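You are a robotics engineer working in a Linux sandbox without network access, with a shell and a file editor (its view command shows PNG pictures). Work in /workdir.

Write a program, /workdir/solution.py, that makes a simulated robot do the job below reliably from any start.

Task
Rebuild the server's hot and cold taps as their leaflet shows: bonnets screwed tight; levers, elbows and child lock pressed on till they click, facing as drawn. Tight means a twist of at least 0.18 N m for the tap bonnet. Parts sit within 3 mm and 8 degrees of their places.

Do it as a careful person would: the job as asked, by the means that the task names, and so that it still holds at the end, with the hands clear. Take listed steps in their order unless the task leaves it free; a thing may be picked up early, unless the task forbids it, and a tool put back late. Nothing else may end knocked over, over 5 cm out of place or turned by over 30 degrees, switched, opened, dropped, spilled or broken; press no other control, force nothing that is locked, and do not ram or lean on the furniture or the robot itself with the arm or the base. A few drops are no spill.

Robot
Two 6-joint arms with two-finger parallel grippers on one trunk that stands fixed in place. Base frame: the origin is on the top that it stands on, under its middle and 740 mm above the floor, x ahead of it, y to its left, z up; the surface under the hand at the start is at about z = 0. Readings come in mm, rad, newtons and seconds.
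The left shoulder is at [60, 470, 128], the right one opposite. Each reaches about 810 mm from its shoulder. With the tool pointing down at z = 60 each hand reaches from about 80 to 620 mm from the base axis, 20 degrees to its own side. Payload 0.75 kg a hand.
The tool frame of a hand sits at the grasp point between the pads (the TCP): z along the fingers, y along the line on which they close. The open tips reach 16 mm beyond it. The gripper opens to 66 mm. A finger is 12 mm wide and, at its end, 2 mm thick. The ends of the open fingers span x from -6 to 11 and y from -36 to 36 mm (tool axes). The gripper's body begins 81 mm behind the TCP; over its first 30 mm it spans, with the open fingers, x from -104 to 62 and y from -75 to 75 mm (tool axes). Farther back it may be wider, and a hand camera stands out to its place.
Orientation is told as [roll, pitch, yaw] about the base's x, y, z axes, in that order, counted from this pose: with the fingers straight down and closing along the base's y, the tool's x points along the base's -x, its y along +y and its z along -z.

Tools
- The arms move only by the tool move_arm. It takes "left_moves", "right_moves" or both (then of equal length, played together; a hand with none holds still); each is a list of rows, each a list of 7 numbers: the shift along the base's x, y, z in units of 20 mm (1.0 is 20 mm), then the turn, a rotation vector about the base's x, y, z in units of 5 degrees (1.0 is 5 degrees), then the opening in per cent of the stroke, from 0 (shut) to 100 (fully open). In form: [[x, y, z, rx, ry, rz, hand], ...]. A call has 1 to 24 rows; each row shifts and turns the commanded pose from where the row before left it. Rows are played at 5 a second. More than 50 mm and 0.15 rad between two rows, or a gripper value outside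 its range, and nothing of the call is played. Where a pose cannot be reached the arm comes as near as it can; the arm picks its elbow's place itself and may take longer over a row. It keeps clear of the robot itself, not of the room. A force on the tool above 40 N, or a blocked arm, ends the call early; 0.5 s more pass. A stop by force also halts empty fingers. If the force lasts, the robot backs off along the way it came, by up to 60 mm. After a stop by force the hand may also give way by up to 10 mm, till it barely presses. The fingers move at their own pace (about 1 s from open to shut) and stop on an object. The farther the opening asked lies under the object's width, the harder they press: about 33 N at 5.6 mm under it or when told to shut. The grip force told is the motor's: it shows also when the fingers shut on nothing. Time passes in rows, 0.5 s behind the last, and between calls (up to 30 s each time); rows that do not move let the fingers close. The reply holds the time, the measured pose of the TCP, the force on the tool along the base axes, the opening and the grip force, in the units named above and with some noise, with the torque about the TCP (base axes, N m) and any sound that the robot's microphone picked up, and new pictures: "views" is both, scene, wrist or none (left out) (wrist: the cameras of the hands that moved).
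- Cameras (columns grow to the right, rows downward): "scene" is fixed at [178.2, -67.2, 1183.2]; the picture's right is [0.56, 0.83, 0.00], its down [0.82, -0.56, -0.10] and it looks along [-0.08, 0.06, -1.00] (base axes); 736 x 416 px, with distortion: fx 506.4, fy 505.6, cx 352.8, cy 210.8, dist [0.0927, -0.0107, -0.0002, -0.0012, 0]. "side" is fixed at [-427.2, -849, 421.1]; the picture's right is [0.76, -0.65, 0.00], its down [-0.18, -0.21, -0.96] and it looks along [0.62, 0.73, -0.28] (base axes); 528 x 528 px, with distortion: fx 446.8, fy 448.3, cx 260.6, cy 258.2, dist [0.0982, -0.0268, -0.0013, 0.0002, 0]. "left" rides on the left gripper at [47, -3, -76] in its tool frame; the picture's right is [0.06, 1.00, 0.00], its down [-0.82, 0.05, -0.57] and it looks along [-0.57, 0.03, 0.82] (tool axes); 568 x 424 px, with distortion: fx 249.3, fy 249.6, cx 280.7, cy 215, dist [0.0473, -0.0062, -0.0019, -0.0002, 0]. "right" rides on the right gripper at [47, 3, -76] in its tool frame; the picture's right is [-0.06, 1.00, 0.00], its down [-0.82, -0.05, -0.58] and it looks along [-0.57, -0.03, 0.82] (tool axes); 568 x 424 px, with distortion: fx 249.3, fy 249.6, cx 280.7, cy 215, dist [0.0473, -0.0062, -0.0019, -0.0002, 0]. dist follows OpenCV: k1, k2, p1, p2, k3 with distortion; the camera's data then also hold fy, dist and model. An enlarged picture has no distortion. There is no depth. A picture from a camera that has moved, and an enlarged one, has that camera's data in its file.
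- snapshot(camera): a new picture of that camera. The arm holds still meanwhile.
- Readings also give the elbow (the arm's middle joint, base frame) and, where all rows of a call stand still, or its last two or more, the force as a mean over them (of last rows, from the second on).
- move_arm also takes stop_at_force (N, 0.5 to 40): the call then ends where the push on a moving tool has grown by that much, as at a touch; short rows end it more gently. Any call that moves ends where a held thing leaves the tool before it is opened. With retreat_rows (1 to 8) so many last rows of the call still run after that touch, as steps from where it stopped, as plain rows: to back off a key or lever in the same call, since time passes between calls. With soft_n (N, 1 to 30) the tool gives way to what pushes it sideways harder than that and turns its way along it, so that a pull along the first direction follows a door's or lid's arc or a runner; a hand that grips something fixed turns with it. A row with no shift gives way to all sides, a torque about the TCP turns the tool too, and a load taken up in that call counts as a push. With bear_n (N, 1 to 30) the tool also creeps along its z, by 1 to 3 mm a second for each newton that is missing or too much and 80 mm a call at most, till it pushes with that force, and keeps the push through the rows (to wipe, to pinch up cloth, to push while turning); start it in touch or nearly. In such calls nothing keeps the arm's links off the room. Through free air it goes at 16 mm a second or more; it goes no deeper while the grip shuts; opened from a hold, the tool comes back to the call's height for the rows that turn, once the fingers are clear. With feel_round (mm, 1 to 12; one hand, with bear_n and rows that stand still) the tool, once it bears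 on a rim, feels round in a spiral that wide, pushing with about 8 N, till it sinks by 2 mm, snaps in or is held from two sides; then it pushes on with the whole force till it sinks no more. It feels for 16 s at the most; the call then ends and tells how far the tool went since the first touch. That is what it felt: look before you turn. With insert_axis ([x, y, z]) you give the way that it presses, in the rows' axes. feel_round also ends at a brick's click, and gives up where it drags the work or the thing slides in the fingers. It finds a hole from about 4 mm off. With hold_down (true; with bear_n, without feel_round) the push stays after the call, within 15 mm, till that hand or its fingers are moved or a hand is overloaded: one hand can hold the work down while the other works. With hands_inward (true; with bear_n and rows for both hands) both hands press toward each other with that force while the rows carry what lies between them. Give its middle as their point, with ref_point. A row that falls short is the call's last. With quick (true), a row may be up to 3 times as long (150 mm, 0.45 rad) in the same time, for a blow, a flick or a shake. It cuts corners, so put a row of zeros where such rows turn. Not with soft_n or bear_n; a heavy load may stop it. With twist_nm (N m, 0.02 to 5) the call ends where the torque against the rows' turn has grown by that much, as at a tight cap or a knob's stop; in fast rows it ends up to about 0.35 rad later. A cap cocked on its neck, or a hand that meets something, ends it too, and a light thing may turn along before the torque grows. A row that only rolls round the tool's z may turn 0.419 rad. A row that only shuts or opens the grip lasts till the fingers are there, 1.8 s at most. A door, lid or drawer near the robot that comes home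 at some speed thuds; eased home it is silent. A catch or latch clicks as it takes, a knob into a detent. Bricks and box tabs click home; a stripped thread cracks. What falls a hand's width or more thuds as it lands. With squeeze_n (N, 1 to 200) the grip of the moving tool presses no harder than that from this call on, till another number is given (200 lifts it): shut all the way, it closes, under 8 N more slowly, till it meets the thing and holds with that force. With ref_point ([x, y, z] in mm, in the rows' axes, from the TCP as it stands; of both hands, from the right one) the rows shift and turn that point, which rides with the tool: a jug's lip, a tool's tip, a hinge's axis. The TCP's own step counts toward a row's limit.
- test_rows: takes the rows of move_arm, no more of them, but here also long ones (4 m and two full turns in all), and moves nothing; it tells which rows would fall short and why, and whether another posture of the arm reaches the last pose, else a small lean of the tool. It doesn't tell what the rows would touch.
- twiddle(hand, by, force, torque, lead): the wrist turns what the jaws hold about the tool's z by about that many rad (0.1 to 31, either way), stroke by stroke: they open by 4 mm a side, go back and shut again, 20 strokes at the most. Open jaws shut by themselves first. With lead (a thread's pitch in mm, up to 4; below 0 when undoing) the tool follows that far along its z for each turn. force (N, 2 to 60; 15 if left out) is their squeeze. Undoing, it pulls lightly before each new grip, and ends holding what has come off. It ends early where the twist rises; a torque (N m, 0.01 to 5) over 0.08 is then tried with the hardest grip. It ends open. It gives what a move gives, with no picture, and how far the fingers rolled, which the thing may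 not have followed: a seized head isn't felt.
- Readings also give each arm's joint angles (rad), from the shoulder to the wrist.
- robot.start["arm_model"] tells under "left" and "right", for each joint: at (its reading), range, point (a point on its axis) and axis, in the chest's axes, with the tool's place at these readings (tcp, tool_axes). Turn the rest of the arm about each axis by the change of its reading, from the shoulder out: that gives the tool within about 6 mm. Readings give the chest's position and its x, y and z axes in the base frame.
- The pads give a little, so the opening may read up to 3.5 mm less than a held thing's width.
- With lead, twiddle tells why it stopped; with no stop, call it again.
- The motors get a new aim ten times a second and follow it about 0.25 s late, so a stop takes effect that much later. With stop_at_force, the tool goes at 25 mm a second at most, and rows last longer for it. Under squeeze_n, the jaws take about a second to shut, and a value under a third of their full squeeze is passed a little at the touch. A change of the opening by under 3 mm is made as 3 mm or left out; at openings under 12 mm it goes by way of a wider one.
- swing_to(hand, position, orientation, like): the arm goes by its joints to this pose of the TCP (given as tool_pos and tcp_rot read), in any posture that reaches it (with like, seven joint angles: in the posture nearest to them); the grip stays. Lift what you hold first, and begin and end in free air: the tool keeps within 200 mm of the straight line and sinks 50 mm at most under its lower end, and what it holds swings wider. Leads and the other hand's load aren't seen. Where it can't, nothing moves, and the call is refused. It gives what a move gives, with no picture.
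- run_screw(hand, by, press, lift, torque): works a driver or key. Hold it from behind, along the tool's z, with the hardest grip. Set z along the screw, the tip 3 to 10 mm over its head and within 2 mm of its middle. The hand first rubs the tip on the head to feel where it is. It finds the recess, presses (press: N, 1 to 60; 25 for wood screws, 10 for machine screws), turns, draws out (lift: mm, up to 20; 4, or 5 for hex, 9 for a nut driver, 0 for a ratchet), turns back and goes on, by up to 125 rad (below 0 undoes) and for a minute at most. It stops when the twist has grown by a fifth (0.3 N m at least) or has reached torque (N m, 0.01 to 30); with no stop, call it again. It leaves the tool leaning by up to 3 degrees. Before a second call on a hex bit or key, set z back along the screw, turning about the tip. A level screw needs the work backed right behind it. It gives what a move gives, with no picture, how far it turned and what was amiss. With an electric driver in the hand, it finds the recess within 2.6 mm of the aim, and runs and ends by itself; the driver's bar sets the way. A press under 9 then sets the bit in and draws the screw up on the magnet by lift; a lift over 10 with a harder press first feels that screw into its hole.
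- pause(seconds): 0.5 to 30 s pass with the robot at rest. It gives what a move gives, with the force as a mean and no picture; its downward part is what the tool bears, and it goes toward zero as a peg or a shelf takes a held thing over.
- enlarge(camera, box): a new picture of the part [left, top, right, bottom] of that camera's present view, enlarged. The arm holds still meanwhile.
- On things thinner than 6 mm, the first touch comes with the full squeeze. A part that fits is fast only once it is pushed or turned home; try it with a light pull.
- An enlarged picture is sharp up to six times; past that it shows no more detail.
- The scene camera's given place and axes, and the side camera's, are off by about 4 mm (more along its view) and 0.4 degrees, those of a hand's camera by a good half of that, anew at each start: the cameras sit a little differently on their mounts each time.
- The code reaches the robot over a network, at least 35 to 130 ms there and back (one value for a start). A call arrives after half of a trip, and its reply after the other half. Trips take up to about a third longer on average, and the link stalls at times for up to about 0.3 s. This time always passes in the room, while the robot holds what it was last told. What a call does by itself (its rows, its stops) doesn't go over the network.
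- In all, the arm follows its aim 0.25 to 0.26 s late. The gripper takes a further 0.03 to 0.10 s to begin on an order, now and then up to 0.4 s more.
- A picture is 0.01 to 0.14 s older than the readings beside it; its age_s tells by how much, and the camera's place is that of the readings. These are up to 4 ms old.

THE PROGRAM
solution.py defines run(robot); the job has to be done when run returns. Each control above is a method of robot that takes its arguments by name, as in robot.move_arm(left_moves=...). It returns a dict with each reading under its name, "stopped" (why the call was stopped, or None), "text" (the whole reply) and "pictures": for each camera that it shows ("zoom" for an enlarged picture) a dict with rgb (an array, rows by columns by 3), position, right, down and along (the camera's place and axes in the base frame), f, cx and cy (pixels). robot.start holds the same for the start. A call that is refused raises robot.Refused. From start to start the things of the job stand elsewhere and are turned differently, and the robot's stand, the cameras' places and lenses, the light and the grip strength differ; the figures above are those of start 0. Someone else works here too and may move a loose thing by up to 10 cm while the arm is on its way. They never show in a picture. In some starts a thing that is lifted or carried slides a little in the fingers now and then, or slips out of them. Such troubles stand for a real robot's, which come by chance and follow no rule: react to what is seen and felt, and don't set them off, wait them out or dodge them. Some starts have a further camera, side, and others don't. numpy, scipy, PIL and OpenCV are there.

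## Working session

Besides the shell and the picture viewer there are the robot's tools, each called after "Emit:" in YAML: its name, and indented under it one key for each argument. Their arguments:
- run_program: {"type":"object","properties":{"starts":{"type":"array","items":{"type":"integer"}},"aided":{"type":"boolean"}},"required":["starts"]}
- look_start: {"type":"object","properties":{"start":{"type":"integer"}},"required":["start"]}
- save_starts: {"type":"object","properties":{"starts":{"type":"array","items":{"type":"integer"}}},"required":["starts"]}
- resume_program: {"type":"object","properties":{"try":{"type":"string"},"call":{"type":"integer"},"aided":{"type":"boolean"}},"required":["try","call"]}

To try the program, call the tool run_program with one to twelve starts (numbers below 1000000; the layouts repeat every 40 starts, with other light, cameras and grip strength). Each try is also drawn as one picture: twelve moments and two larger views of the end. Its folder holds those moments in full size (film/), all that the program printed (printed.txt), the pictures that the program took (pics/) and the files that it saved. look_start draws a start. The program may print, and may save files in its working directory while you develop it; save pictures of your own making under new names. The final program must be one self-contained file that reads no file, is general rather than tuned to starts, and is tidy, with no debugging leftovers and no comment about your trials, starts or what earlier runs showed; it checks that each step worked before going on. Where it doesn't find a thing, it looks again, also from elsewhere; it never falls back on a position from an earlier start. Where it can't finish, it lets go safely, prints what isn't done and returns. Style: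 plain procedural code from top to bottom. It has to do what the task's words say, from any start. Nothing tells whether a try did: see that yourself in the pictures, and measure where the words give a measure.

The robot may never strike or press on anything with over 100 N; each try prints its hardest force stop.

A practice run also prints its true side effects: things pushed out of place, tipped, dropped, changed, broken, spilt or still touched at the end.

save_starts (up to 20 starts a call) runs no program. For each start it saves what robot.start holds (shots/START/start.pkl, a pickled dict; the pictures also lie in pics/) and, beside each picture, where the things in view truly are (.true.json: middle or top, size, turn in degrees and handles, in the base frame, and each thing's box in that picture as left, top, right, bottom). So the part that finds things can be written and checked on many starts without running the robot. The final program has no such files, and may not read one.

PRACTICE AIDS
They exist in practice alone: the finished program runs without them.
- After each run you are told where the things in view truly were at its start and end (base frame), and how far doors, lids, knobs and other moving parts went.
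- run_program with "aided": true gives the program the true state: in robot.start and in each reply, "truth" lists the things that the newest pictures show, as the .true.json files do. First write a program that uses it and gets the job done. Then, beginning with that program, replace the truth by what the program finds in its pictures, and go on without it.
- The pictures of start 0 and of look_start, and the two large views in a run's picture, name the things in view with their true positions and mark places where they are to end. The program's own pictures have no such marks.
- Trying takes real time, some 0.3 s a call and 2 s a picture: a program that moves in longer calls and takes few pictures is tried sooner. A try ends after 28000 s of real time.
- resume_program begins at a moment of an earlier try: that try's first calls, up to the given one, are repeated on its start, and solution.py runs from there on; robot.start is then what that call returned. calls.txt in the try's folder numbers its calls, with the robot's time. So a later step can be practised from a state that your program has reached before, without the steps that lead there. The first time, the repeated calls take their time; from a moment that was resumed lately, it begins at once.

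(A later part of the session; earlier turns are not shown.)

```bash
cd /workdir && cat src/g_finding.py
```

```text
# ----------------------------------------------------------------------------------- finding

RESTING, PERCHED = (4, 4, 0.8, 0.6, 0.6, 4), (4, 4, 3, 8, 8, 8)
SURE = 0.66


def thing(name, pose, quality=1.0, doubt=3.0):
    """side: the tap that it is on; fast: fastened there; doubt: the margin that the arms keep;
    near: seen from close by; glimpsed: seen only in part; spread: how far a new fit may move it."""
    return Record(kind=name, pose=pose, quality=quality, doubt=doubt, side=None, fast=False,
                  clicked=False, near=False, glimpsed=False, spread=RESTING)


def place_of(part):
    return apply(part.pose, middle_of(SHAPES[part.kind]))


def loose(job, name):
    return [part for part in job.things if part.kind == name and part.side is None]


def forget(job, gone):
    job.things = [part for part in job.things if not any(part is other for other in gone)]


def fitted_pieces(job):
    return [piece for part in job.things if part.side is not None
            for piece in placed(SHAPES[part.kind], part.pose)]


def block_pieces(job):
    return [piece for block in loose(job, "block") for piece in placed(SHAPES["block"], block.pose)]


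def floor_at(job, point):
    """The height of the top, plate or block under a point."""
    slabs = placed(UNIT[1:2], job.unit) + [p for p in block_pieces(job) if p.form == "box"]
    return max([0.0] + [2 * slab.half[2] for slab in slabs
                        if distance_to(slab, np.r_[point[:2], slab.half[2]]) < 0])


def resting(name, rest):
    """A part's pose at rest on the origin, with its middle straight above that."""
    turn = pose_of(Rotation.from_euler("XYZ", rest, degrees=True).as_matrix(), 0)
    middle = apply(turn, middle_of(SHAPES[name]))
    return frame((-middle[0], -middle[1], -heights_of(SHAPES[name], turn)[0])) @ turn


def coloured(view, name):
    """Which pixels have a part's colour; grey takes on some of a picture's strong tint."""
    light, a, b = np.moveaxis(view.lab, 2, 0)
    tint = max(np.median(np.hypot(a, b)[::8, ::8]) / 38, 1) if KINDS[name].grey else 1
    values = np.dstack([light, np.hypot(a, b) / tint, np.degrees(np.arctan2(b, a)) % 360])
    return np.any([((values >= limits[:, 0]) & (values <= limits[:, 1])).all(2)
                   for limits in KINDS[name].colour], 0)


def colour_share(view, name, pose, screens=()):
    """How much of a part has its colour, as far as it is in sight."""
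    points = apply(pose, inner_points(SHAPES[name]))
    points = points[in_sight(view, points) & ~hidden_by(screens, points, view.pose[:3, 3])]
    x, y = np.round(pixels(view, points)).astype(int).T
    return float(coloured(view, name)[y, x].mean()) if len(points) else 0.0


def has_colour(view, part, screens):
    """Bright metal mirrors its surroundings, so less of it shows its own colour."""
    mirrors = part.kind == "spring" or (part.kind == "bonnet" and part.quality > 0.74)
    return colour_share(view, part.kind, part.pose, screens) >= (0.25 if mirrors else 0.45)


def mask_points(view, points, margin):
    """Ignores the convex hull of some points, widened by a margin in mm."""
    points = points[apply(inv(view.pose), points)[:, 2] > 40]
    if len(points):
        mask_out(view, points, margin * scale_at(view, points.mean(0)))


def with_own_mask(view):
    return Record(**{**vars(view), "mask": view.mask.copy()})


def colour_outside(view, name, pose):
    """The share of the pixels of a part's colour that lie outside its outline."""
    covered = with_own_mask(view)
    for piece in placed(SHAPES[name], pose):
        mask_points(covered, hull_points(piece), 1)
    right = coloured(view, name)
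    return np.sum(right & (covered.mask == 0)) / (np.sum(right & (view.mask == 0)) + 1)


def mask_robot(job, view):
    """Ignores the robot's body and arms."""
    for piece in robot_body(job):
        mask_points(view, hull_points(piece), 10)
    for arm in job.arms:
        pose, elbow, wrist = arm_links(arm, arm.q)
        joints = [arm.shoulder, elbow, wrist, apply(pose, (0, 0, -100)), pose[:3, 3]]
        links = list(zip(joints, joints[1:], (70, 50, 55, 60)))
        for a, b, radius in links[:1 if norm(view.pose[:3, 3] - pose[:3, 3]) < 100 else 4]:
            mask_points(view, np.linspace(a, b, 8), radius)


def mask_known(job, view):
    """Ignores the robot, the leaflet and what stands on the unit's plate."""
    mask_robot(job, view)
    pieces = solid(placed(UNIT[:1] + UNIT[2:], job.unit)) + fitted_pieces(job)
    for piece in pieces + [placed(SHAPES["leaflet"], b.pose)[0] for b in loose(job, "leaflet")]:
        mask_points(view, hull_points(piece), 1.5)


def without_rim(job, view, name):
    """A view that ignores the plate's rim, which looks like the end of a lying bonnet, or at
    least its corners, which look like a stem's collar."""
    view, plate = with_own_mask(view), placed(UNIT, job.unit)[1]
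    corners = apply(plate.at, plate.half * [(1, 1, 1), (1, -1, 1), (-1, -1, 1), (-1, 1, 1)])
    for side in np.linspace(corners, np.roll(corners, 1, 0), 8, axis=1):
        if name == "bonnet":
            mask_points(view, np.vstack([side, side * [1, 1, 0]]), 2)
        elif name == "stem":
            mask_points(view, np.vstack([side[0], side[0] * [1, 1, 0]]), 11)
    return view


def unit_pieces(job):
    return solid(placed(UNIT, job.unit)) + fitted_pieces(job)


def unit_shift(job, view, point, screens=()):
    """The small motion by which a picture shows the unit off its place, near some point."""
    found = fit(view, UNIT, job.unit, frame(point), (3, 3, 1.5, 0.4, 0.4, 0.4),
                screens=fitted_pieces(job) + list(screens))
    return found.pose @ inv(job.unit) if found.quality > 0.35 else np.eye(4)


def without_unit(job, view, point):
    """A view that ignores the unit's own edges, but not what is seen against it."""
    view, pose = with_own_mask(view), unit_shift(job, view, point) @ job.unit
    points, _ = outline(view, UNIT, pose, 0.5, fitted_pieces(job))
    for pixel in np.round(pixels(view, apply(pose, points))).astype(int).tolist():
        cv2.circle(view.mask, pixel, max(1, round(0.8 * scale_at(view, point))), 1, -1)
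    return view


def within_reach(job, points):
    away = np.min([norm((points - arm.shoulder)[..., :2], axis=-1) for arm in job.arms], 0)
    return (away < 660) & (points[..., 0] > -140) & (np.abs(points[..., 1]) < 580)


def footprint(name):
    return norm(np.ptp(inner_points(SHAPES[name])[:, :2], axis=0))


def likely_pixels(job, view, name):
    """Pixels over the top where there are edges of a part's colour, the likeliest first."""
    scale = scale_at(view, on_plane(view, np.array(view.size) / 2, 0))
    shrink = max(1, round(scale / 1.8))
    edges = np.maximum(edge_responses(view, shrink), 0).max(0)
    right, masked = (cv2.resize(x, edges.shape[::-1], interpolation=cv2.INTER_NEAREST)
                     for x in (coloured(view, name).astype(np.uint8), view.mask))
    size, near = footprint(name) * scale / shrink, np.ones((5, 5), np.uint8)
    signs = edges * cv2.dilate(right, near) * (cv2.dilate(masked, near) == 0)
    signs = cv2.GaussianBlur(signs, (0, 0), 0.3 * size)
    around = cv2.dilate(signs, np.ones((int(0.6 * size) * 2 + 1,) * 2, np.uint8))
    y, x = np.nonzero((signs >= around) & (signs > 0.012))
    peaks = shrink * np.c_[x, y][np.argsort(-signs[y, x])]
    return [peak for peak in peaks if within_reach(job, on_plane(view, peak, 10))][:10]


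def coils_near(view, point):
    """The pixel and the heading of a lying spring, told by the stripes of its coils, or None."""
    x, y = np.meshgrid(*[np.arange(-24, 24, 0.5)] * 2)
    u = pixels(view, point + np.stack([x, y, 0 * x], -1)).astype(np.float32)
    light = cv2.remap(view.rgb, u, None, cv2.INTER_LINEAR, None, cv2.BORDER_REPLICATE).mean(2)
    light -= cv2.GaussianBlur(light, (0, 0), 3)
    unrest = np.sqrt(cv2.GaussianBlur(light ** 2, (0, 0), 7)) + 8
    turns, stripes = np.radians(np.arange(0, 180, 4)), []
    for turn in turns:
        phase = (x * np.cos(turn) + y * np.sin(turn)) * 2 * np.pi / COIL_PITCH
        wave = np.dstack([light * np.cos(phase), light * np.sin(phase)])
        stripes.append(norm(cv2.GaussianBlur(wave, (0, 0), 7), axis=2) * (np.hypot(x, y) < 14))
    k, i, j = np.unravel_index(np.argmax(stripes), np.shape(stripes))
    least = 0.36 if scale_at(view, point) < 2.5 else 0.28
    return (u[i, j], np.degrees(turns[k])) if stripes[k][i, j] > least * unrest[i, j] else None


def on_glitter(view, pose, reach):
    """A lying spring's pose shifted onto its glitter; its outline would fit its shadow too."""
    middle = apply(pose, middle_of(SHAPES["spring"]))
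    scale = scale_at(view, middle)
    size = int(1.2 * scale) + 1
    glitter = cv2.morphologyEx(view.lab[..., 0], cv2.MORPH_TOPHAT, np.ones((2 * size - 1,) * 2))
    glitter = cv2.dilate(np.minimum(glitter, 25) * (view.mask == 0), np.ones((size, size)))
    shifts = np.indices(view.mask.shape)[::-1].reshape(2, -1).T - pixels(view, middle)
    beyond = np.maximum(norm(shifts, axis=1) - reach * scale, 0)
    best = np.argmax(cv2.GaussianBlur(glitter, (0, 0), 4 * scale).ravel() - beyond)
    return slid(view, pose, middle, shifts[best])


def share_in_sight(view, part):
    return in_sight(view, apply(part.pose, inner_points(SHAPES[part.kind]))).mean()


def by_the_unit(job, part):
    """Whether a part is so near taps or manifold that it is seen against them or behind them."""
    way_up = place_of(part) * [1, 1, 0] + np.outer([20, 45, 63], [0, 0, 1])
    return any(distance_to(piece, way_up).min() < footprint(part.kind) / 2 + 20
               for piece in solid(placed(UNIT, job.unit)) if piece.half[2] > 2)


def identify(job, view, name, pixel, rest, floor=None):
    """A part that rests in a certain way near some pixel, or None. One that is only glimpsed
    beside the unit counts as doubtful."""
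    shape, at_rest, place = SHAPES[name], resting(name, rest), on_plane(view, pixel, 11)
    turns = (0,) if KINDS[name].round and rest[1] == 0 else range(0, 360, 12)
    reach, coiled = 6 + 0.45 * footprint(name), name == "spring" and rest == LYING
    if coiled:
        coils = coils_near(view, place)
        if coils is None:
            return None
        pixel, turns, reach = coils[0], coils[1:], 1.5
    middle = apply(at_rest, middle_of(shape))[2]
    floor = floor or floor_at(job, on_plane(view, pixel, middle + 4))
    foot = on_plane(view, pixel, floor + middle)[:2]
    poses = [frame((*foot, floor), (0, 0, turn)) @ at_rest for turn in turns]
    poses = [on_glitter(view, poses[0], 6)] if coiled else poses
    grain = max(0.8, 1.2 / scale_at(view, place)) * (1 + (len(poses) > 1))
    screens = [p for p in block_pieces(job) if name != "ring" and distance_to(p, place) < 50]
    spread = (4, 4, 0.7, 1, 1, 2 if coiled else 7)
    found = locate(view, shape, poses, reach, grain, spread, screens)
    hopeful = found.quality < SURE and colour_share(view, name, found.pose) > 0.4
    if hopeful and not KINDS[name].round:
        other = locate(view, shape, poses, reach, 0.6 * grain, spread, screens, keep=8)
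        found = other if other.quality > found.quality else found
    part = thing(name, found.pose, found.quality + 0.15 * coiled)
    usual = rest in KINDS[name].rests[:KINDS[name].usual] or (name, rest) == ("bonnet", INVERTED)
    share = share_in_sight(view, part)
    if part.quality < 0.5 or not has_colour(view, part, screens):
        return None
    if share < 0.6:
        if not (usual and share > 0.2 and part.quality > 0.6 and by_the_unit(job, part)):
            return None
        part.quality, part.glimpsed = 0.5 + 0.15 * share * part.quality, True
    part.quality *= 1 if usual else 0.87
    return part


def identify_ring(job, view, pixel):
    """A ring lies on a block's pedestal, or else lower. Notes that block."""
    ring = identify(job, view, "ring", pixel, UPRIGHT, PEDESTAL[2])
    if ring:
        centre = ring.pose[:3, 3]
        poses = [frame(centre, (0, 0, turn)) @ frame(-PEDESTAL) for turn in range(0, 360, 5)]
        found = locate(view, SHAPES["block"], poses, 3, 2.0, (3, 3, 0.5, 0.3, 0.3, 3),
                       placed(SHAPES["ring"], ring.pose))
        if found.quality > 0.36 and found.count > 120:
            note(job, thing("block", found.pose, found.quality * min(found.count / 250, 1), 0.5))
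        if any(norm(apply(block.pose, PEDESTAL) - centre) < 12 for block in loose(job, "block")):
            return ring
    ring = max(filter(None, [ring, identify(job, view, "ring", pixel, UPRIGHT)]),
               key=lambda ring: ring.quality, default=None)
    if ring:
        ring.quality *= 0.8
    return ring


def note(job, part):
    """Adds a find, unless something that fits better is known to lie there."""
    def same_place(other):
        gap = norm((place_of(other) - place_of(part))[:2])
        if other.kind == part.kind:
            return gap < (0.7 * footprint(part.kind) if part.kind in KINDS else 60)
        return gap < 10 and other.kind in KINDS and part.kind in KINDS

    rivals = [other for other in job.things if other.side is None and same_place(other)]
    if all(part.quality > other.quality for other in rivals):
        forget(job, rivals)
        job.things.append(part)


def refuted(job, part):
    return any(norm(place_of(part) - place) < 12 for place in job.found_empty)


def wanted(job, name):
    """The taps that still lack a part of some kind."""
    served = [part.side for part in job.things if part.kind == name]
    return [side for side in KINDS[name].sides if side not in served]


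def scan(job, view, sought=()):
    """Notes the loose parts in a picture, and of the kinds sought even glimpses. A kind that was
    dropped may lie in any way."""
    mask_known(job, view)
    finds = [identify_ring(job, view, pixel) for pixel in likely_pixels(job, view, "ring")]
    for name, spec in KINDS.items():
        if name != "ring" and wanted(job, name):
            rests = spec.rests if name in job.dropped else spec.rests[:spec.usual]
            seen = without_rim(job, view, name)
            finds += [identify(job, seen, name, pixel, rest)
                      for pixel in likely_pixels(job, seen, name) for rest in rests]
    for part in sorted(filter(None, finds), key=lambda part: -part.quality):
        if part.glimpsed:
            if part.kind in sought and not refuted(job, part) and share_in_sight(view, part) > 0.2:
                note(job, part)
        elif share_in_sight(view, part) > 0.5:
            part.quality = 0.5 if refuted(job, part) else part.quality
            part.near = norm(place_of(part) - view.pose[:3, 3]) < 280
            part.quality += 0.2 * part.near
            note(job, part)
            for piece in placed(SHAPES[part.kind], part.pose):
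                mask_points(view, hull_points(piece), 2)
```

```bash
cd /workdir && cat src/h_planning.py src/i_searching.py
```

```text
# ---------------------------------------------------------------------------------- planning

ROOM_FOR_FINGERS = 9.0
RELAY_COST = 3.0


def seat_of(job, name, side, height=None, turn=0):
    """The pose of a fitted part, or of one held over its place."""
    spec = KINDS[name]
    height = spec.seat if height is None else height
    return job.unit @ frame((spec.x, side * TAP_Y, height), (0, 0, turn))


def nearest_arm(job, point):
    return min(job.arms, key=lambda arm: norm(point - arm.shoulder))


def cheapest(plans):
    return min(plans, key=lambda plan: plan.cost, default=Record(cost=np.inf))


def imagined(job, things):
    return Record(**{**vars(job), "things": things})


def posture_costs(job, arm, poses, starts, width, without=(), load=()):
    """How awkward it is to come down to some tool poses; infinite where it can't be done."""
    low, high = joints_for(arm, poses), joints_for(arm, starts)
    costs = np.full(len(poses), np.inf)
    ok = in_range(arm, low) & in_range(arm, high) & (high[:, 2] > 0.42)
    if ok.any():
        low, high = low[ok], high[ok]
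        room = clearance(job, arm, np.vstack(np.linspace(low, high, 4)), width, without, load)
        room = room.reshape(4, -1)
        lean = angle_between(poses[ok, :3, 2], [0, 0, -1])
        cost = ((lean / 35) ** 2 + (low[:, 5] / 2.2) ** 2 + (low[:, 3] / 1.0) ** 2
                + (np.maximum(0.8 - high[:, 2], 0) / 0.3) ** 2 + np.maximum(low[:, 4] - 1.95, 0) * 3
                + (np.maximum(low[:, 2] - 2.5, 0) / 0.2) ** 2 * (0.5 + lean / 20)
                + 1.5 * np.exp(-room[:3].min(0).clip(-2) / 3) + 1.5 * np.exp(-room[3].clip(0) / 6)
                + 3 * np.maximum(-room.min(0), 0))
        costs[ok] = np.where(room.min(0) > -1.5, cost, np.inf)
    for failed, penalty in job.failed_grips:
        apart = six_of(inv(failed) @ poses)
        costs += penalty * ((norm(apart[:, :3], axis=1) < 12) & (norm(apart[:, 3:], axis=1) < 0.4))
    return costs


def hover_height(part, grip):
    """How far over a grip the hand stops to look: clear of any part that may stand there."""
    top = heights_of(SHAPES[part.kind], part.pose)[1]
    return max(top + 25, 62) - apply(part.pose @ grip, PINCH)[2]


def ways_to_pick(job, arm, part, slants=(0,)):
    """The grips that an arm can take on a part, as tool poses in its frame, the cheapest first."""
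    ways, leans = [], np.arange(-180, 180, 7.5)
    from_above = pose_of(FINGERS_DOWN, 0) @ frame(-PINCH)
    leaning = np.array([frame(degrees=(0, lean, 0)) for lean in leans])
    for rank, way in enumerate(KINDS[part.kind].holds):
        options = []
        for start in way.frames:
            for slant in slants if abs((part.pose @ start)[2, 1]) < 0.2 else ():
                grips = start @ leaning @ frame(degrees=(slant, 0, 0)) @ from_above
                options += [Record(grip=grip, width=way.width, sort=(rank, lean, slant))
                            for grip, lean in zip(grips, leans) if (part.pose @ grip)[2, 2] < -0.55]
        if options:
            poses = part.pose @ np.array([option.grip for option in options])
            above = lifted(poses, hover_height(part, options[0].grip))
            costs = posture_costs(job, arm, poses, above, way.width + ROOM_FOR_FINGERS, [part])
            for option, cost in zip(options, costs):
                option.cost = cost + way.cost + abs(option.sort[2]) / 5
            ways += [option for option in options if option.cost < np.inf]
    return sorted(ways, key=lambda way: way.cost)


def with_sight(job, costs, cameras, point, radius):
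    """Adds to the cheaper costs for what the unit or the robot's body hides round a point."""
    screens = placed(UNIT, job.unit) + robot_body(job)
    around = round_about(point, radius)[[0, 1, 3, 4]]
    seeing = np.full(len(costs), np.inf)
    for i in np.argsort(costs):
        if costs[i] < seeing.min():
            seeing[i] = costs[i] + 1.5 * hidden_by(screens, around, cameras[i, :3, 3]).sum()
    return seeing


def target_of(poses, above, extra, lean=65, side=None, yielding=(), hooked=None):
    """Poses to which a part may be brought, those from which it comes, and their extra costs.
    lean: the most that the tool may lean; side: the tap; yielding: things that may be brushed;
    hooked: the spring into which a stem is put."""
    return Record(poses=poses, above=above, extra=np.array(extra), lean=lean, side=side,
                  yielding=list(yielding), hooked=hooked)


def goal_costs(job, arm, part, grip, width, target, more_lean=0):
    """How awkward each of a target's poses is for a part that is held in some grip."""
    grip = grip @ KINDS[part.kind].cant
    poses, above = target.poses @ grip, target.above @ grip
    if target.hooked:
        load = covering_balls(placed(SHAPES[part.kind], inv(grip)), 0.5)
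        costs = posture_costs(job, arm, poses, above, width, [part, target.hooked], load)
        costs = with_sight(job, costs + target.extra, poses @ arm.mount, place_of(target.hooked), 5)
    else:
        costs = posture_costs(job, arm, poses, above, width + KINDS[part.kind].opens,
                              [part] + target.yielding) + target.extra
    lean = angle_between(poses[:, :3, 2], [0, 0, -1])
    return np.where(lean < target.lean + more_lean, costs, np.inf)


def plan_move(job, arm, part, ways, target, *further):
    """The best of some grips with which the arm can bring a part to a target, and further ones."""
    best, tried = Record(cost=np.inf), set()
    for way in ways:
        if way.cost + target.extra.min() >= best.cost:
            break
        if not (KINDS[part.kind].round and way.sort in tried):
            tried.add(way.sort)
            cost = way.cost + sum(goal_costs(job, arm, part, way.grip, way.width, each).min()
                                  for each in (target, *further))
            best = cheapest([best, Record(cost=cost, arm=arm, part=part, way=way, target=target,
                                          held=None)])
    return best


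def tap_target(job, name, side):
    """The poses in which a part may be let go on its tap; a wrong heading costs extra."""
    spec, turns = KINDS[name], np.arange(-180, 180, 15)
    poses = np.array([seat_of(job, name, side, spec.let_go, turn) for turn in turns])
    extra = np.where(spec.round | (turns == 0), 0, 1.5 + np.abs(turns) / 90)
    return target_of(poses, lifted(poses, spec.clear + 14 - spec.let_go), extra, spec.lean, side,
                     [part for part in job.things if name == "ring" and part.side == side])


def plan_fitting(job, part, side):
    target = tap_target(job, part.kind, side)
    return cheapest(plan_move(job, arm, part, ways_to_pick(job, arm, part), target)
                    for arm in job.arms)


def free_spots(job, part, side):
    """A few places on the top, well apart, where a part for some tap can be put down."""
    spots = np.array([(x, y, 0.0) for x in range(0, 460, 20) for y in range(-340, 341, 20)])
    room = np.min([distance_to(piece, spots + [0, 0, height]) for height in (5, 100)
                   for piece, _ in obstacles(job, [part])], 0) - footprint(part.kind) / 2
    far = [norm((spots - nearest_arm(job, place).shoulder)[:, :2], axis=1)
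           for place in (place_of(part), seat_of(job, part.kind, side)[:3, 3])]
    costs = np.maximum(np.abs(np.array(far) - 380) - 90, 0).sum(0) + 3 * np.maximum(70 - room, 0)
    chosen = []
    for i in np.argsort(costs):
        if room[i] > 25 and len(chosen) < 4 and all(norm(spots[i] - s) > 90 for s in chosen):
            chosen.append(spots[i])
    return chosen


def onward_cost(job, part, side):
    """What it takes to go on from a pose: to fit the part, or else to stand it upright first."""
    halfway = [way.cost + RELAY_COST + 4 for arm in job.arms for way in ways_to_pick(job, arm, part)
               if way.grip[2, 2] < -0.62 and part.pose[2, 2] < 0.5]
    return min([plan_fitting(job, part, side).cost, 20] + halfway)


def plan_relay(job, part, side):
    """Where to put a part down so that it can be fitted, or stood upright, more easily."""
    name, best, spots = part.kind, Record(cost=np.inf), free_spots(job, part, side)
    ways = [ways_to_pick(job, arm, part) for arm in job.arms]
    if not any(ways):
        ways = [ways_to_pick(job, arm, part, (-20, -10, 10, 20)) for arm in job.arms]
    others = imagined(job, [other for other in job.things if other is not part])
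    lying = [rest for rest in KINDS[name].rests if abs(resting(name, rest)[2, 2]) < 0.2]
    lying.sort(key=lambda rest: -(resting(name, rest)[2] @ part.pose[2]))
    choices = [(UPRIGHT, spots, 16)] + [(rest, [spot], 22 if i else 16)
                                        for i, spot in enumerate(spots) for rest in lying]
    toppling = KINDS[name].topples and part.pose[2, 2] < -0.5
    if toppling:
        choices = [(rest, spots, 30) for rest in KINDS[name].topples + KINDS[name].rests[1:2]]
    for rest, places, good_enough in choices if spots and any(ways) else ():
        poses, extra = [], []
        if best.cost < good_enough:
            continue
        for spot in places:
            for turn in range(0, 360, 30):
                poses.append(frame(spot, (0, 0, turn)) @ resting(name, rest))
                if turn == 0 or not (rest == UPRIGHT and KINDS[name].round):
                    onward = 10 if toppling else onward_cost(others, thing(name, poses[-1]), side)
                extra.append(RELAY_COST + onward)
        target = target_of(np.array(poses), lifted(np.array(poses), 40), extra)
        best = cheapest([best] + [plan_move(job, arm, part, own, target)
                                  for arm, own in zip(job.arms, ways)])
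    return best


def shut_in(job, spring):
    """Whether a spring stands under a tap, or so near the unit that the fingers hardly fit."""
    if spring.pose[2, 2] < 0.9:
        return False
    way_up = place_of(spring) + np.outer(np.arange(10, 70, 5), [0, 0, 1])
    stems = [thing("stem", seat_of(job, "stem", side), doubt=0.5) for side in (HOT, COLD)]
    ways = [way for arm in job.arms for way in ways_to_pick(imagined(job, stems), arm, spring)]
    return cheapest(ways).cost > 5 or any(distance_to(piece, way_up).min() < 7.5
                                          for piece in solid(placed(UNIT, job.unit)))


def plan_hooking(job, spring):
    """How to put a stem's end into a spring, at a slant where there is no room above it."""
    poses, extra = [], []
    for tilt, axis in [(0, np.zeros(3)), *product((12, 24, 34), level_ways(30))]:
        slanted = frame(spring.pose[:3, 3] + [0, 0, 12], tilt * axis)
        poses += [slanted @ frame((0, 0, tilt / 10 - 6), (0, 0, turn))
                  for turn in range(0, 360, 30)]
        extra += [tilt / 15] * 12
    target = target_of(np.array(poses), np.array(poses) @ frame((0, 0, 75)), extra, hooked=spring)
    onward = tap_target(job, "stem", wanted(job, "stem")[0])
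    return cheapest(
        plan_move(job, arm, stem, [way for way in ways_to_pick(job, arm, stem) if way.sort[0] == 1
                                   and abs(way.sort[1]) < 31], target, onward)
        for stem in likeliest(job, "stem") for arm in job.arms)


def likeliest(job, name):
    return sorted(loose(job, name), key=lambda part: -part.quality)[:len(wanted(job, name))]


def choose_plan(job, name):
    """The next move for the parts of one kind: which of them goes to which tap, and how."""
    sides = wanted(job, name)
    for spring in likeliest(job, "spring") if name == "stem" else ():
        plan = plan_hooking(job, spring) if shut_in(job, spring) else cheapest([])
        if plan.cost < np.inf:
            return plan
    pairings = [[(part, side, plan_fitting(job, part, side))
                 for part, side in zip(likeliest(job, name), order)]
                for order in (sides, sides[::-1])[:len(sides)]]
    pairing = min(pairings, key=lambda pairs: sum(min(plan.cost, 12) for _, _, plan in pairs))
    for part, side, plan in sorted(pairing, key=lambda pair: pair[2].cost):
        if plan.cost > RELAY_COST + 1:
            plan = cheapest([plan, plan_relay(job, part, side)])
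        if plan.cost < np.inf:
            return plan
    return None


# --------------------------------------------------------------------------------- searching


def scene_view(job, window=None):
    """The scene camera's picture, or a part of it, with that camera's place corrected."""
    if window is None:
        picture = job.robot.snapshot(camera="scene")["pictures"]["scene"]
    else:
        picture = job.robot.enlarge(camera="scene", box=window)["pictures"]["zoom"]
    return make_view(picture, job.scene_shift @ camera_pose(picture))


def find_unit(job, view):
    poses = [frame((x, y, 0), (0, 0, turn))
             for x in (120, 260, 400) for y in (-130, 0, 130) for turn in range(-16, 17, 8)]
    found = locate(view, UNIT, poses, 90, 3, (15, 15, 0.1, 0.01, 0.01, 5), keep=4)
    if found.quality > 0.55 and found.count > 200:
        job.unit = found.pose


def find_leaflet(job, view):
    poses = [frame((x, y, 0), (0, 0, turn))
             for x in (400, 520) for y in (-150, 0, 150) for turn in range(-15, 16, 3)]
    found = locate(view, SHAPES["leaflet"], poses, 90, 6, (15, 15, 0.1, 0.01, 0.01, 5), keep=5)
    if found.quality > 0.65 and found.count > 50:
        forget(job, loose(job, "leaflet"))
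        job.things.append(thing("leaflet", found.pose, doubt=10))


def find_fixtures(job):
    """Finds the tap unit and the leaflet roughly: from above, or else with the hands' cameras."""
    for arm in [None] + job.arms:
        if arm:
            take_turn(job, arm)
            travel(job, arm, drawn_in(-0.8 * arm.side))
        view = hand_view(job, arm) if arm else scene_view(job)
        if job.unit is None:
            find_unit(job, view)
        if not loose(job, "leaflet"):
            find_leaflet(job, view)
        if job.unit is not None and loose(job, "leaflet"):
            break
    return job.unit is not None


def align_scene(job):
    """Corrects the scene camera's place by the tap unit, which the arms have measured."""
    view = scene_view(job)
    found = locate(view, UNIT, [job.unit], 25, 2, (15, 15, 5, 0.5, 0.5, 2))
    if found.quality > 0.55:
        job.scene_shift = job.unit @ inv(found.pose)
        view.pose = job.scene_shift @ view.pose
        find_leaflet(job, view)
    return view


def go_look(job, arm, point, distance, anew=False):
    """Brings the open hand's camera to where it has a free sight of a point and round it; anew:
    from another side."""
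    take_turn(job, arm)
    poses = np.array([pointing(arm, point, lean, roll, (12, 0, distance))
                      for lean in range(-30, 46, 15) for roll in range(-150, 151, 30)])
    q = joints_for(arm, poses)
    turn = np.abs(q[:, 5] - arm.q[5])
    costs = posture_costs(job, arm, poses, poses, STROKE) + 0.3 * turn + 6 * anew * (turn < 1.3)
    if point[2] < MANIFOLD_Z:
        costs = with_sight(job, costs, poses @ arm.mount, point, 16)
    return costs.min() < np.inf and travel(job, arm, q[costs.argmin()], STROKE)


def confirm(job, view, part):
    """Notes a find anew if a close picture shows it plainly, though against the unit."""
    view, screens = without_unit(job, view, place_of(part)), unit_pieces(job)
    found = locate(view, SHAPES[part.kind], [part.pose], 7, 0.6, RESTING, screens)
    least = np.clip(1.4 - part.quality, 0.55, 0.72)
    part = thing(part.kind, found.pose, max(found.quality, 0.72))
    if found.quality > least and found.count > 50 and has_colour(view, part, screens):
        part.near = True
        note(job, part)


def search_plate(job):
    """Looks from above for a stem that stands on the plate, against the unit or behind it."""
    plate, screens = placed(UNIT, job.unit)[1], unit_pieces(job)
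    u = np.clip(pixels(job.scene, hull_points(plate)), 12, np.array(job.scene.size) - 12)
    view = scene_view(job, [int(x) for x in np.r_[u.min(0) - 12, u.max(0) + 12]])
    view = without_unit(job, view, plate.at[:3, 3])
    mask_robot(job, view)
    for other in job.things:
        if other.kind in KINDS and other.quality > SURE:
            mask_points(view, apply(other.pose, inner_points(SHAPES[other.kind])), 3)
    spots = apply(plate.at, [(x, y, 2) for x in range(-63, 64, 9) for y in range(-108, 109, 9)])

    def room_at(spot):
        return min(distance_to(piece, spot + [(0, 0, 15), (0, 0, 48)]).min() for piece in screens)

    poses = [frame(spot) for spot in spots if room_at(spot) > 4]
    found = locate(view, SHAPES["stem"], poses, 4.5, 0.8, RESTING, screens, keep=10)
    part = thing("stem", found.pose, found.quality)
    plain = found.quality > 0.6 and found.count > 40 and has_colour(view, part, screens)
    if plain and room_at(found.pose[:3, 3]) > 2.5:
        part.quality = 0.5 if refuted(job, part) else part.quality
        note(job, part)


def look_closer(job, part, arm=None):
    """Replaces a find by what a close picture shows there."""
    place = place_of(part)
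    arm = arm or nearest_arm(job, place)

    def seen():
        return any(norm(place_of(other) - place) < 20 for other in loose(job, part.kind))

    arrived = go_look(job, arm, place, 100)
    forget(job, [part])
    if arrived:
        view = hand_view(job, arm, round_about(place, 65))
        scan(job, with_own_mask(view))
        if not seen() and by_the_unit(job, part):
            confirm(job, view, part)
    if not seen():
        job.found_empty.append(place)


def table_spots(job):
    """Points on the top where a part may lie."""
    spots = np.array([(x, y, 10.0) for x in range(-120, 630, 30) for y in range(-540, 541, 30)])
    free = within_reach(job, spots)
    for piece in robot_body(job) + placed(UNIT[:1], job.unit):
        free &= distance_to(piece, spots) > 4
    for leaflet in loose(job, "leaflet"):
        x, y, _ = apply(inv(leaflet.pose), spots).T
        free &= (x < 0) | (np.abs(y) > 215)
    return spots[free]


def unseen_in(view, spots):
    seen = [in_sight(view, spots + offset) for offset in round_about(np.zeros(3), 12)]
    return spots[~np.all(seen, 0)]


def missing(job, names):
    return [name for name in names
            if sum(part.quality > SURE for part in loose(job, name)) < len(wanted(job, name))]


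def clear_doubts(job, names):
    """Has a close look at doubtful finds, the likeliest first, while such parts are missing."""
    for name in names:
        for part in sorted(loose(job, name), key=lambda part: -part.quality):
            noted = any(part is other for other in job.things)
            if noted and part.quality <= SURE and missing(job, [name]):
                look_closer(job, part)


def search(job, names, everywhere):
    """Looks for parts of some kinds: from above, then with the hands, either where that view is
    blocked or everywhere."""
    for arm in job.arms:
        park(job, arm)
    spots = unseen = table_spots(job)
    size, u = np.array(job.scene.size), pixels(job.scene, spots)
    for corner in np.ndindex(4, 4):
        low = np.array(corner) / 3 * 0.7 * size
        if ((u > low) & (u < low + 0.3 * size)).all(1).sum() > 3:
            view = scene_view(job, [int(x) for x in np.r_[low, low + 0.3 * size]])
            scan(job, view, names)
            unseen = unseen_in(view, unseen)
    if "stem" in missing(job, names):
        search_plate(job)
    clear_doubts(job, names)
    unseen = spots if everywhere else unseen
    while len(unseen) and missing(job, names):
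        crowd = (norm(unseen[:, None] - unseen, axis=2) < 80).sum(1)
        spot = unseen[np.argmax(crowd * np.exp(-norm(unseen - job.unit[:3, 3], axis=1) / 120))]
        arm = nearest_arm(job, spot)
        if go_look(job, arm, spot, 150):
            view = hand_view(job, arm, round_about(spot, 100))
            scan(job, view, names)
            unseen = unseen_in(view, unseen)
            clear_doubts(job, names)
        unseen = unseen[norm(unseen - spot, axis=1) > 50]
    job.dropped.update(missing(job, names))
    for name in KINDS:
        surplus = sorted(loose(job, name), key=lambda part: -part.quality)[len(wanted(job, name)):]
        forget(job, [part for part in surplus if part.quality < 0.75])
```

```bash
cd /workdir && cat src/j_handling.py src/l_job.py
```

```text
# ---------------------------------------------------------------------------------- handling

def miss(arm, goal):
    """How far the pinch lies from where it should: across, and up or down."""
    error = apply(arm.pose, PINCH) - apply(goal, PINCH)
    return norm(error[:2]), abs(error[2])


def settle(job, arm, goal, across=0.7, along=1.2):
    """Corrects the tool's place a few times. Tells whether it ends at least fairly near."""
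    for _ in range(5):
        if np.less(miss(arm, goal), (across, along)).all() or not glide(job, arm, goal, 6.0):
            break
    return np.less(miss(arm, goal), (across + 1.5, along + 2)).all()


def withdraw(job, arm, height=35):
    glide(job, arm, lifted(arm.pose, height), 8)
    if not arm.order_known:
        renew_order(job, arm)


def let_go(job, arm, opening, height=35):
    """Takes the strain off the arm, opens the fingers and lifts the hand."""
    set_grip(job, arm, arm.opening)
    set_grip(job, arm, opening)
    job.in_hand = None
    withdraw(job, arm, height)


def look_at_part(job, arm, part, reach, in_front=()):
    """Fits a loose part anew in a close picture. Tells whether it is still there."""
    shape, middle = SHAPES[part.kind], place_of(part)
    view = hand_view(job, arm, round_about(middle, footprint(part.kind) / 2 + 15 + reach))
    view = without_unit(job, view, middle) if by_the_unit(job, part) else view
    screens = unit_pieces(job) + list(in_front)
    screens += block_pieces(job) if part.kind != "ring" else []
    pose = part.pose
    if part.kind == "spring" and pose[2, 2] < 0.5:
        pose, reach = on_glitter(view, pose, reach), 1.5
    found = locate(view, shape, [pose], reach, 0.6, part.spread, screens)
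    if found.quality < 0.7:
        poses = [lifted(pose, height) for height in (-7, -3.5, 3.5, 7)]
        spread = np.maximum(part.spread, (0, 0, 2.5, 1, 1, 0))
        other = locate(view, shape, poses, reach, 0.6, spread, screens, keep=4)
        found = other if other.quality > found.quality + 0.12 else found
    if found.quality < (0.3 if colour_share(view, part.kind, found.pose, screens) > 0.2 else 0.55):
        return False
    part.pose = found.pose
    return True


def held_shapes(arm, plan):
    """Rubber is flattened between the fingers, to their opening and what the pads give."""
    shares = {min((arm.width + give) / plan.way.width, 1) for give in (0.5, 1.4, 2.3)}
    return [placed(SHAPES[plan.part.kind], inv(plan.held) @ np.diag([1, share, 1, 1]) @ plan.held)
            for share in (shares if KINDS[plan.part.kind].soft else [1])]


def look_in_hand(job, plan, more=()):
    """Fits the held part anew: it may have slid between the pads, or swung about them.
    Returns the picture, which also shows some more points, or None if the part is gone."""
    arm, part = plan.arm, plan.part
    about = arm.pose @ frame(PINCH)
    points = apply(arm.pose @ plan.held, inner_points(SHAPES[part.kind]))
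    view = hand_view(job, arm, np.vstack([points, round_about(about[:3, 3], 28), *more]))
    scale, widths = scale_at(view, about[:3, 3]), (5, 4, 2.5, 1.5, 1, 1)
    spin, spins = (1.5, [0]) if KINDS[part.kind].round else (4, [-10, 0, 10])
    narrow, wide = (1, 0.3, 1.5, 1.5, 3, spin), (2, 0.6, 2.5, 2, 5, spin + 0.5)
    found, shape = max(((fit(view, shape, arm.pose @ plan.held, about, narrow, None, widths, 0.6),
                         shape) for shape in held_shapes(arm, plan)), key=lambda x: x[0].quality)
    if found.quality < 0.72 * plan.quality:
        trials, merit = [], max(found.quality + 0.08, 0.42)
        for angle, depth, turn in product(range(-32, 33, 8), (-5, 0, 5), spins):
            pose = about @ frame((0, 0, depth), (0, angle, turn)) @ frame(-PINCH) @ plan.held
            score, shift = best_shift(view, shape, pose, 4 * scale, max(1, round(scale / 2)), 1.0)
            trials.append((score, swung(view, pose, about[:3, 3], shift)))
        for _, pose in sorted(trials, key=lambda trial: -trial[0])[:3]:
            other = fit(view, shape, pose, about, wide, None, widths, 0.6)
            moved = six_of(inv(plan.held) @ inv(arm.pose) @ other.pose)
            worth = other.quality - 0.2 * norm(moved[3:]) - 0.012 * norm(moved[:3])
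            if worth > merit:
                found, merit = other, worth
    if found.quality < 0.35 or arm.width < 0.4 * plan.way.width:
        return None
    plan.held, plan.quality = inv(arm.pose) @ found.pose, (plan.quality + found.quality) / 2
    return view


def close_on(job, plan):
    """Shuts the fingers on the part, which centres it between them."""
    arm, part = plan.arm, plan.part
    shut(job, arm, KINDS[part.kind].squeeze)
    plan.held, plan.quality = inv(arm.pose) @ part.pose, 0.75
    plan.held[1, 3] -= apply(plan.held @ plan.way.grip, PINCH)[1]
    job.in_hand = plan


def pick(job, plan):
    """Takes up a part. Tells whether it is in the hand."""
    arm, part, way = plan.arm, plan.part, plan.way
    take_turn(job, arm)
    hover = hover_height(part, way.grip)
    top = heights_of(SHAPES[part.kind], part.pose)[1] - apply(part.pose @ way.grip, PINCH)[2]
    plan.start = part.pose @ way.grip
    above = joints_for(arm, lifted(plan.start, hover))
    done = travel(job, arm, above, way.width + ROOM_FOR_FINGERS)
    for height, reach in ((top + 8, 12), (1.5, 4)):
        if done and not look_at_part(job, arm, part, reach):
            job.failed_grips.append((plan.start, 2))
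            part.near = False
            withdraw(job, arm, 15)
            return False
        plan.start = part.pose @ way.grip
        done = done and glide(job, arm, lifted(plan.start, height), 6)
    if not (done and settle(job, arm, plan.start)):
        job.failed_grips.append((plan.start, 4 if done else 20))
        part.near = False
        withdraw(job, arm, hover)
        return False
    close_on(job, plan)
    forget(job, [part])
    for height, step in ((12, 3), (hover, 8)):
        glide(job, arm, lifted(plan.start, height), step)
    if look_in_hand(job, plan):
        return True
    job.failed_grips.append((plan.start, 4))
    put_back(job, plan)
    return False


def put_back(job, plan):
    """Lets go of whatever is in the hand where the part was taken up, and counts it as lost."""
    arm, part = plan.arm, plan.part
    if holds_something(job, arm):
        above = lifted(plan.start, hover_height(part, plan.way.grip))
        there = norm(miss(arm, above)) < 10
        if there or travel(job, arm, joints_for(arm, above), load=load_of(plan)):
            glide(job, arm, lifted(plan.start, 3), 5, free=False)
    let_go(job, arm, plan.way.width + ROOM_FOR_FINGERS)
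    job.dropped.add(part.kind)
    job.things.append(thing(part.kind, part.pose))


def load_of(plan):
    return covering_balls(placed(SHAPES[plan.part.kind], plan.held), 3)


def carry(job, plan):
    """Brings the held part over its target. Returns the pose that it is to get, or None."""
    arm, target = plan.arm, plan.target
    for _ in range(4):
        held = plan.held
        costs = goal_costs(job, arm, plan.part, inv(held), arm.width, target, 10)
        if costs.min() == np.inf:
            break
        goal = target.poses[costs.argmin()]
        above = target.above[costs.argmin()] @ inv(held) @ KINDS[plan.part.kind].cant
        arrived = travel(job, arm, joints_for(arm, above), load=load_of(plan))
        plan.view = look_in_hand(job, plan, [round_about(goal[:3, 3], 70)])
        if plan.view is None:
            break
        if arrived and norm(six_of(inv(held) @ plan.held)[3:]) < 0.12:
            return goal
    return None


def stir_down(job, arm, start, goal, radius, rows=20):
    """Lowers the tool in small circles, so that the held part's edge doesn't stick on a rim."""
    share = np.arange(1, rows + 1) / rows
    angle, size = np.arange(rows) * 2 * np.pi / 5, radius * np.minimum(1, 2 * (1 - share))
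    places = start[:3, 3] + np.outer(share, goal[:3, 3] - start[:3, 3])
    places[:, :2] += size[:, None] * np.c_[np.cos(angle), np.sin(angle)]
    path = joints_for(arm, pose_of(np.tile(goal[:3, :3], (rows, 1, 1)), places))
    return follow(job, arm, path, free=False)


def feel_way_in(job, arm):
    """Lets the hand feel round till the held part sinks onto its post."""
    play(job, arm, [arm.order] * 3, bear_n=6, feel_round=4, insert_axis=[0, 0, -1])
    renew_order(job, arm)


def lower(job, plan, goal, attempt):
    """Lowers the held part onto its tap, aiming by what the hand's camera shows.
    Returns how far the tool stays over its goal, or None if the part is gone."""
    arm, spec, point = plan.arm, KINDS[plan.part.kind], goal[:3, 3]

    def aim(height):
        screens = placed(SHAPES[plan.part.kind], arm.pose @ plan.held)
        lead = spec.lead * unit(np.cross(arm.pose[:3, 1], [0, 0, -1]))
        lead += spec.short * unit((arm.shoulder - point) * [1, 1, 0])
        seen = unit_shift(job, plan.view, point, screens) @ goal
        return frame(lead + [0, 0, height - spec.let_go]) @ seen @ inv(plan.held) @ spec.cant

    for height in sorted({spec.clear + 4, spec.mouth + 4}, reverse=True):
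        glide(job, arm, aim(height), 6)
        if spec.by_feel:
            shut(job, arm, 25)
        plan.view = look_in_hand(job, plan, [round_about(point, 40)])
        if plan.view is None:
            return None
    start = aim(spec.mouth + 1.5)
    glide(job, arm, start, 3)
    settle(job, arm, start, 0.5, 1.5)
    end = lifted(start, spec.let_go - spec.mouth - 1.5)
    if spec.by_feel and attempt and angle_between(goal[:3, 0], job.unit[:3, 0]) < 3:
        feel_way_in(job, arm)
    elif spec.stir:
        stir_down(job, arm, start, end, spec.stir + 0.35 * attempt)
    else:
        glide(job, arm, end, 1)
        settle(job, arm, end, 0.45, 0.9)
    return apply(arm.pose, PINCH)[2] - apply(end, PINCH)[2]


def insert(job, plan):
    """Puts the held part on its tap, lifting it for another try where it sticks on an edge.
    Tells whether it was let go there."""
    arm, spec = plan.arm, KINDS[plan.part.kind]
    for attempt in range(3):
        goal = carry(job, plan)
        if goal is None:
            break
        clicks = job.clicks
        gap = lower(job, plan, goal, attempt)
        if gap is not None and (gap < 3.2 or (attempt == 2 and not (spec.top and gap > 6))):
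            plan.part.pose, plan.part.clicked = arm.pose @ plan.held, job.clicks > clicks
            let_go(job, arm, max(arm.width, plan.way.width) + spec.opens)
            return True
        withdraw(job, arm, spec.clear + 8 - spec.let_go)
    return False


def put_down(job, plan):
    """Puts the held part down on the top. Tells whether it got there."""
    goal = carry(job, plan)
    if goal is None:
        return False
    arm, part, pose = plan.arm, plan.part, goal @ inv(plan.held)
    glide(job, arm, lifted(pose, 6), 6)
    settle(job, arm, lifted(pose, 6), 2, 1.5)
    glide(job, arm, lifted(pose, -0.5), 1.5, free=False)
    let_go(job, arm, plan.way.width + ROOM_FOR_FINGERS + 4, 45)
    job.dropped.add(part.kind)
    job.things.append(thing(part.kind, goal))
    return True


def way_out(job, plan, spring):
    """The level shift that takes a hooked spring to where there is the most room round it."""
    arm, shifts = plan.arm, np.vstack([far * level_ways(10) for far in (25, 40, 55)])
    ends, load = place_of(spring) + shifts, covering_balls(placed(SHAPES["stem"], plan.held), 1.5)
    rooms = [clearance(job, arm, joints_for(arm, straight(arm.pose, frame(shift) @ arm.pose, 5)),
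                       arm.width, [spring], load).min() for shift in shifts]
    free = np.min([distance_to(piece, ends + [0, 0, height])
                   for piece, _ in obstacles(job, [spring]) for height in (40, 70)], 0)
    plate = placed(UNIT, job.unit)[1]
    beyond = (np.abs(apply(inv(plate.at), ends)) - plate.half)[:, :2].max(1)
    merits = (np.minimum(free, 40) + 10 * np.minimum(rooms, 0) - norm(shifts, axis=1) / 10
              - np.select([beyond < -10, beyond < 14], [0, 40], 20))
    return shifts[merits.argmax()]


def hook_out(job, plan):
    """Puts the held stem's end into a spring and draws that into the open."""
    arm, spring, goal = plan.arm, plan.target.hooked, carry(job, plan)
    if goal is None:
        return False
    in_spring = inv(frame(spring.pose[:3, 3])) @ goal

    def aim(back):
        return frame(spring.pose[:3, 3]) @ in_spring @ frame((0, 0, back)) @ inv(plan.held)

    found = True
    for back, reach in ((35, 8), (16, 3)):
        glide(job, arm, aim(back), 6)
        found = found and look_in_hand(job, plan) and look_at_part(
            job, arm, spring, reach, placed(SHAPES["stem"], arm.pose @ plan.held))
    if found and settle(job, arm, aim(13), 0.5, 1.5) and glide(job, arm, aim(0), 2):
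        shift = way_out(job, plan, spring)
        spring.pose = frame(shift + 2 * unit(shift)) @ spring.pose
        glide(job, arm, aim(0), 2.5)
        spring.pose = frame(-2 * unit(shift)) @ spring.pose
        glide(job, arm, aim(0), 1)
    for back, step in ((16, 2), (75, 8)):
        glide(job, arm, aim(back), step)
    spring.near = False
    return True


def move_part(job, plan):
    """Carries out a plan. Tells whether the part was let go at its target."""
    if not pick(job, plan):
        return False
    if plan.target.hooked and hook_out(job, plan):
        plan.target = tap_target(job, "stem", wanted(job, "stem")[0])
    if not plan.target.hooked and (insert if plan.target.side else put_down)(job, plan):
        return True
    put_back(job, plan)
    return False


# ----------------------------------------------------------------------------------- the job

def note_on_tap(job, arm, part, side):
    """Looks whether a part lies on a tap, and notes how: in its place or perched."""
    spec = KINDS[part.kind]
    rise = 6 if part.kind == "bonnet" else 1 if spec.top else 0
    if not inspect(job, arm, part, side, spec.seat + rise):
        job.dropped.add(part.kind)
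        return False
    forget(job, [other for other in loose(job, part.kind)
                 if norm(place_of(other) - place_of(part)) < 20])
    job.things.append(part)
    if sits(job, part, side, rise + 4.5) or part.kind == "ring":
        part.side, part.doubt = side, 0.5
    else:
        part.side, part.spread, part.near, part.quality = None, PERCHED, True, 1.5
    return True


def check_tap(job, arm, part, side):
    """Notes a part that was left on a tap. If it is gone, spring and stem may have gone with it:
    they count as lost where the part under them is seen."""
    if note_on_tap(job, arm, part, side) or part.kind not in ("spring", "ring", "bonnet"):
        return
    inner = [other for name in ("spring", "stem", "cup") for other in job.things
             if other.kind == name and other.side == side]
    for other in inner:
        if inspect(job, arm, other, side, KINDS[other.kind].seat):
            return
        forget(job, [other])
        job.dropped.add(other.kind)
    job.things += inner


def look_for_strays(job, arm, name):
    """A part that got away may have come to lie on a tap."""
    for side in wanted(job, name):
        note_on_tap(job, arm, thing(name, seat_of(job, name, side)), side)


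def bring_part(job, name):
    """Makes the next move with the loose parts of one kind, or first has a close look at them.
    Tells whether there is such a move."""
    plan = choose_plan(job, name)
    unsure = [plan.part, plan.target.hooked] if plan else likeliest(job, name)
    unsure = [part for part in unsure if part and not part.near]
    if unsure:
        look_closer(job, unsure[0], plan and plan.arm)
    elif plan is None:
        return False
    elif move_part(job, plan):
        if plan.target.side:
            check_tap(job, plan.arm, plan.part, plan.target.side)
    elif plan.held is not None and norm((plan.arm.pose - job.unit)[:2, 3]) < 150:
        look_for_strays(job, plan.arm, plan.part.kind)
    return True


def kinds_to_do(job):
    return [name for name, spec in KINDS.items()
            if sum(part.kind == name and part.fast for part in job.things) < len(spec.sides)]


def assemble(job):
    """Fits and fastens the parts in the leaflet's order. Returns why it had to give up, if so."""
    steps, setbacks, searches = Counter(), Counter(), Counter()
    while kinds_to_do(job):
        name = kinds_to_do(job)[0]
        part = next((p for p in job.things if p.kind == name and p.side and not p.fast), None)
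        steps[name] += 1
        if steps[name] > 50 or setbacks[name] > 3:
            return f"The {name} could not be fitted."
        if part:
            part.fast = fasten(job, part)
            if not part.fast:
                setbacks[name] += 1
                forget(job, [part])
                check_tap(job, nearest_arm(job, place_of(part)), part, part.side)
        elif loose(job, name):
            if not bring_part(job, name):
                setbacks[name] += 1
                forget(job, loose(job, name))
                job.dropped.add(name)
        elif searches[name] < 6:
            searches[name] += 1
            look_for_strays(job, job.arms[searches[name] % 2], name)
            if missing(job, [name]):
                search(job, [name], searches[name] > 1)
        else:
            return f"The {name} was not found."
    return None


def prepare(job):
    """Measures cameras and arms, and finds the things. Tells whether the tap unit is among them."""
    for arm in job.arms:
        measure_mount(arm, make_view(job.robot.start["pictures"][arm.hand]))
        renew_order(job, arm)
        high, parked = drawn_in(arm.q[0]), drawn_in(0.3 * arm.side)
        follow(job, arm, np.vstack([joint_line(arm, arm.q, high), joint_line(arm, high, parked)]))
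    if not (find_fixtures(job) and calibrate(job)):
        return False
    for arm in job.arms:
        park(job, arm)
    job.scene = align_scene(job)
    for everywhere in (False, True):
        if missing(job, KINDS):
            search(job, list(KINDS), everywhere)
    return True


def stand_back(job):
    """Lets go of whatever is still held, and parks the arms."""
    if job.in_hand:
        put_back(job, job.in_hand)
    for arm in job.arms:
        if arm.opening == 0 and arm.width > 1.5:
            let_go(job, arm, arm.width + ROOM_FOR_FINGERS)
        park(job, arm)


def run(robot):
    """Does the job, tells what isn't done, and takes the hands away."""
    job = Record(robot=robot, arms=[make_arm(robot.start, hand) for hand in HANDS], unit=None,
                 things=[], scene=None, scene_shift=np.eye(4), dropped=set(), found_empty=[],
                 failed_grips=[], clicks=0, in_hand=None)
    take_readings(job, robot.start)
    try:
        hindrance = assemble(job) if prepare(job) else "The tap unit was not found."
    except (robot.Refused, ValueError) as trouble:
        hindrance = f"The work was broken off: {trouble}."
    if hindrance:
        print(hindrance, "Not done:", ", ".join(kinds_to_do(job)))
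    else:
        print("Both taps are rebuilt.")
    try:
        stand_back(job)
    except robot.Refused as trouble:
        print(f"The arms could not be parked: {trouble}")
```

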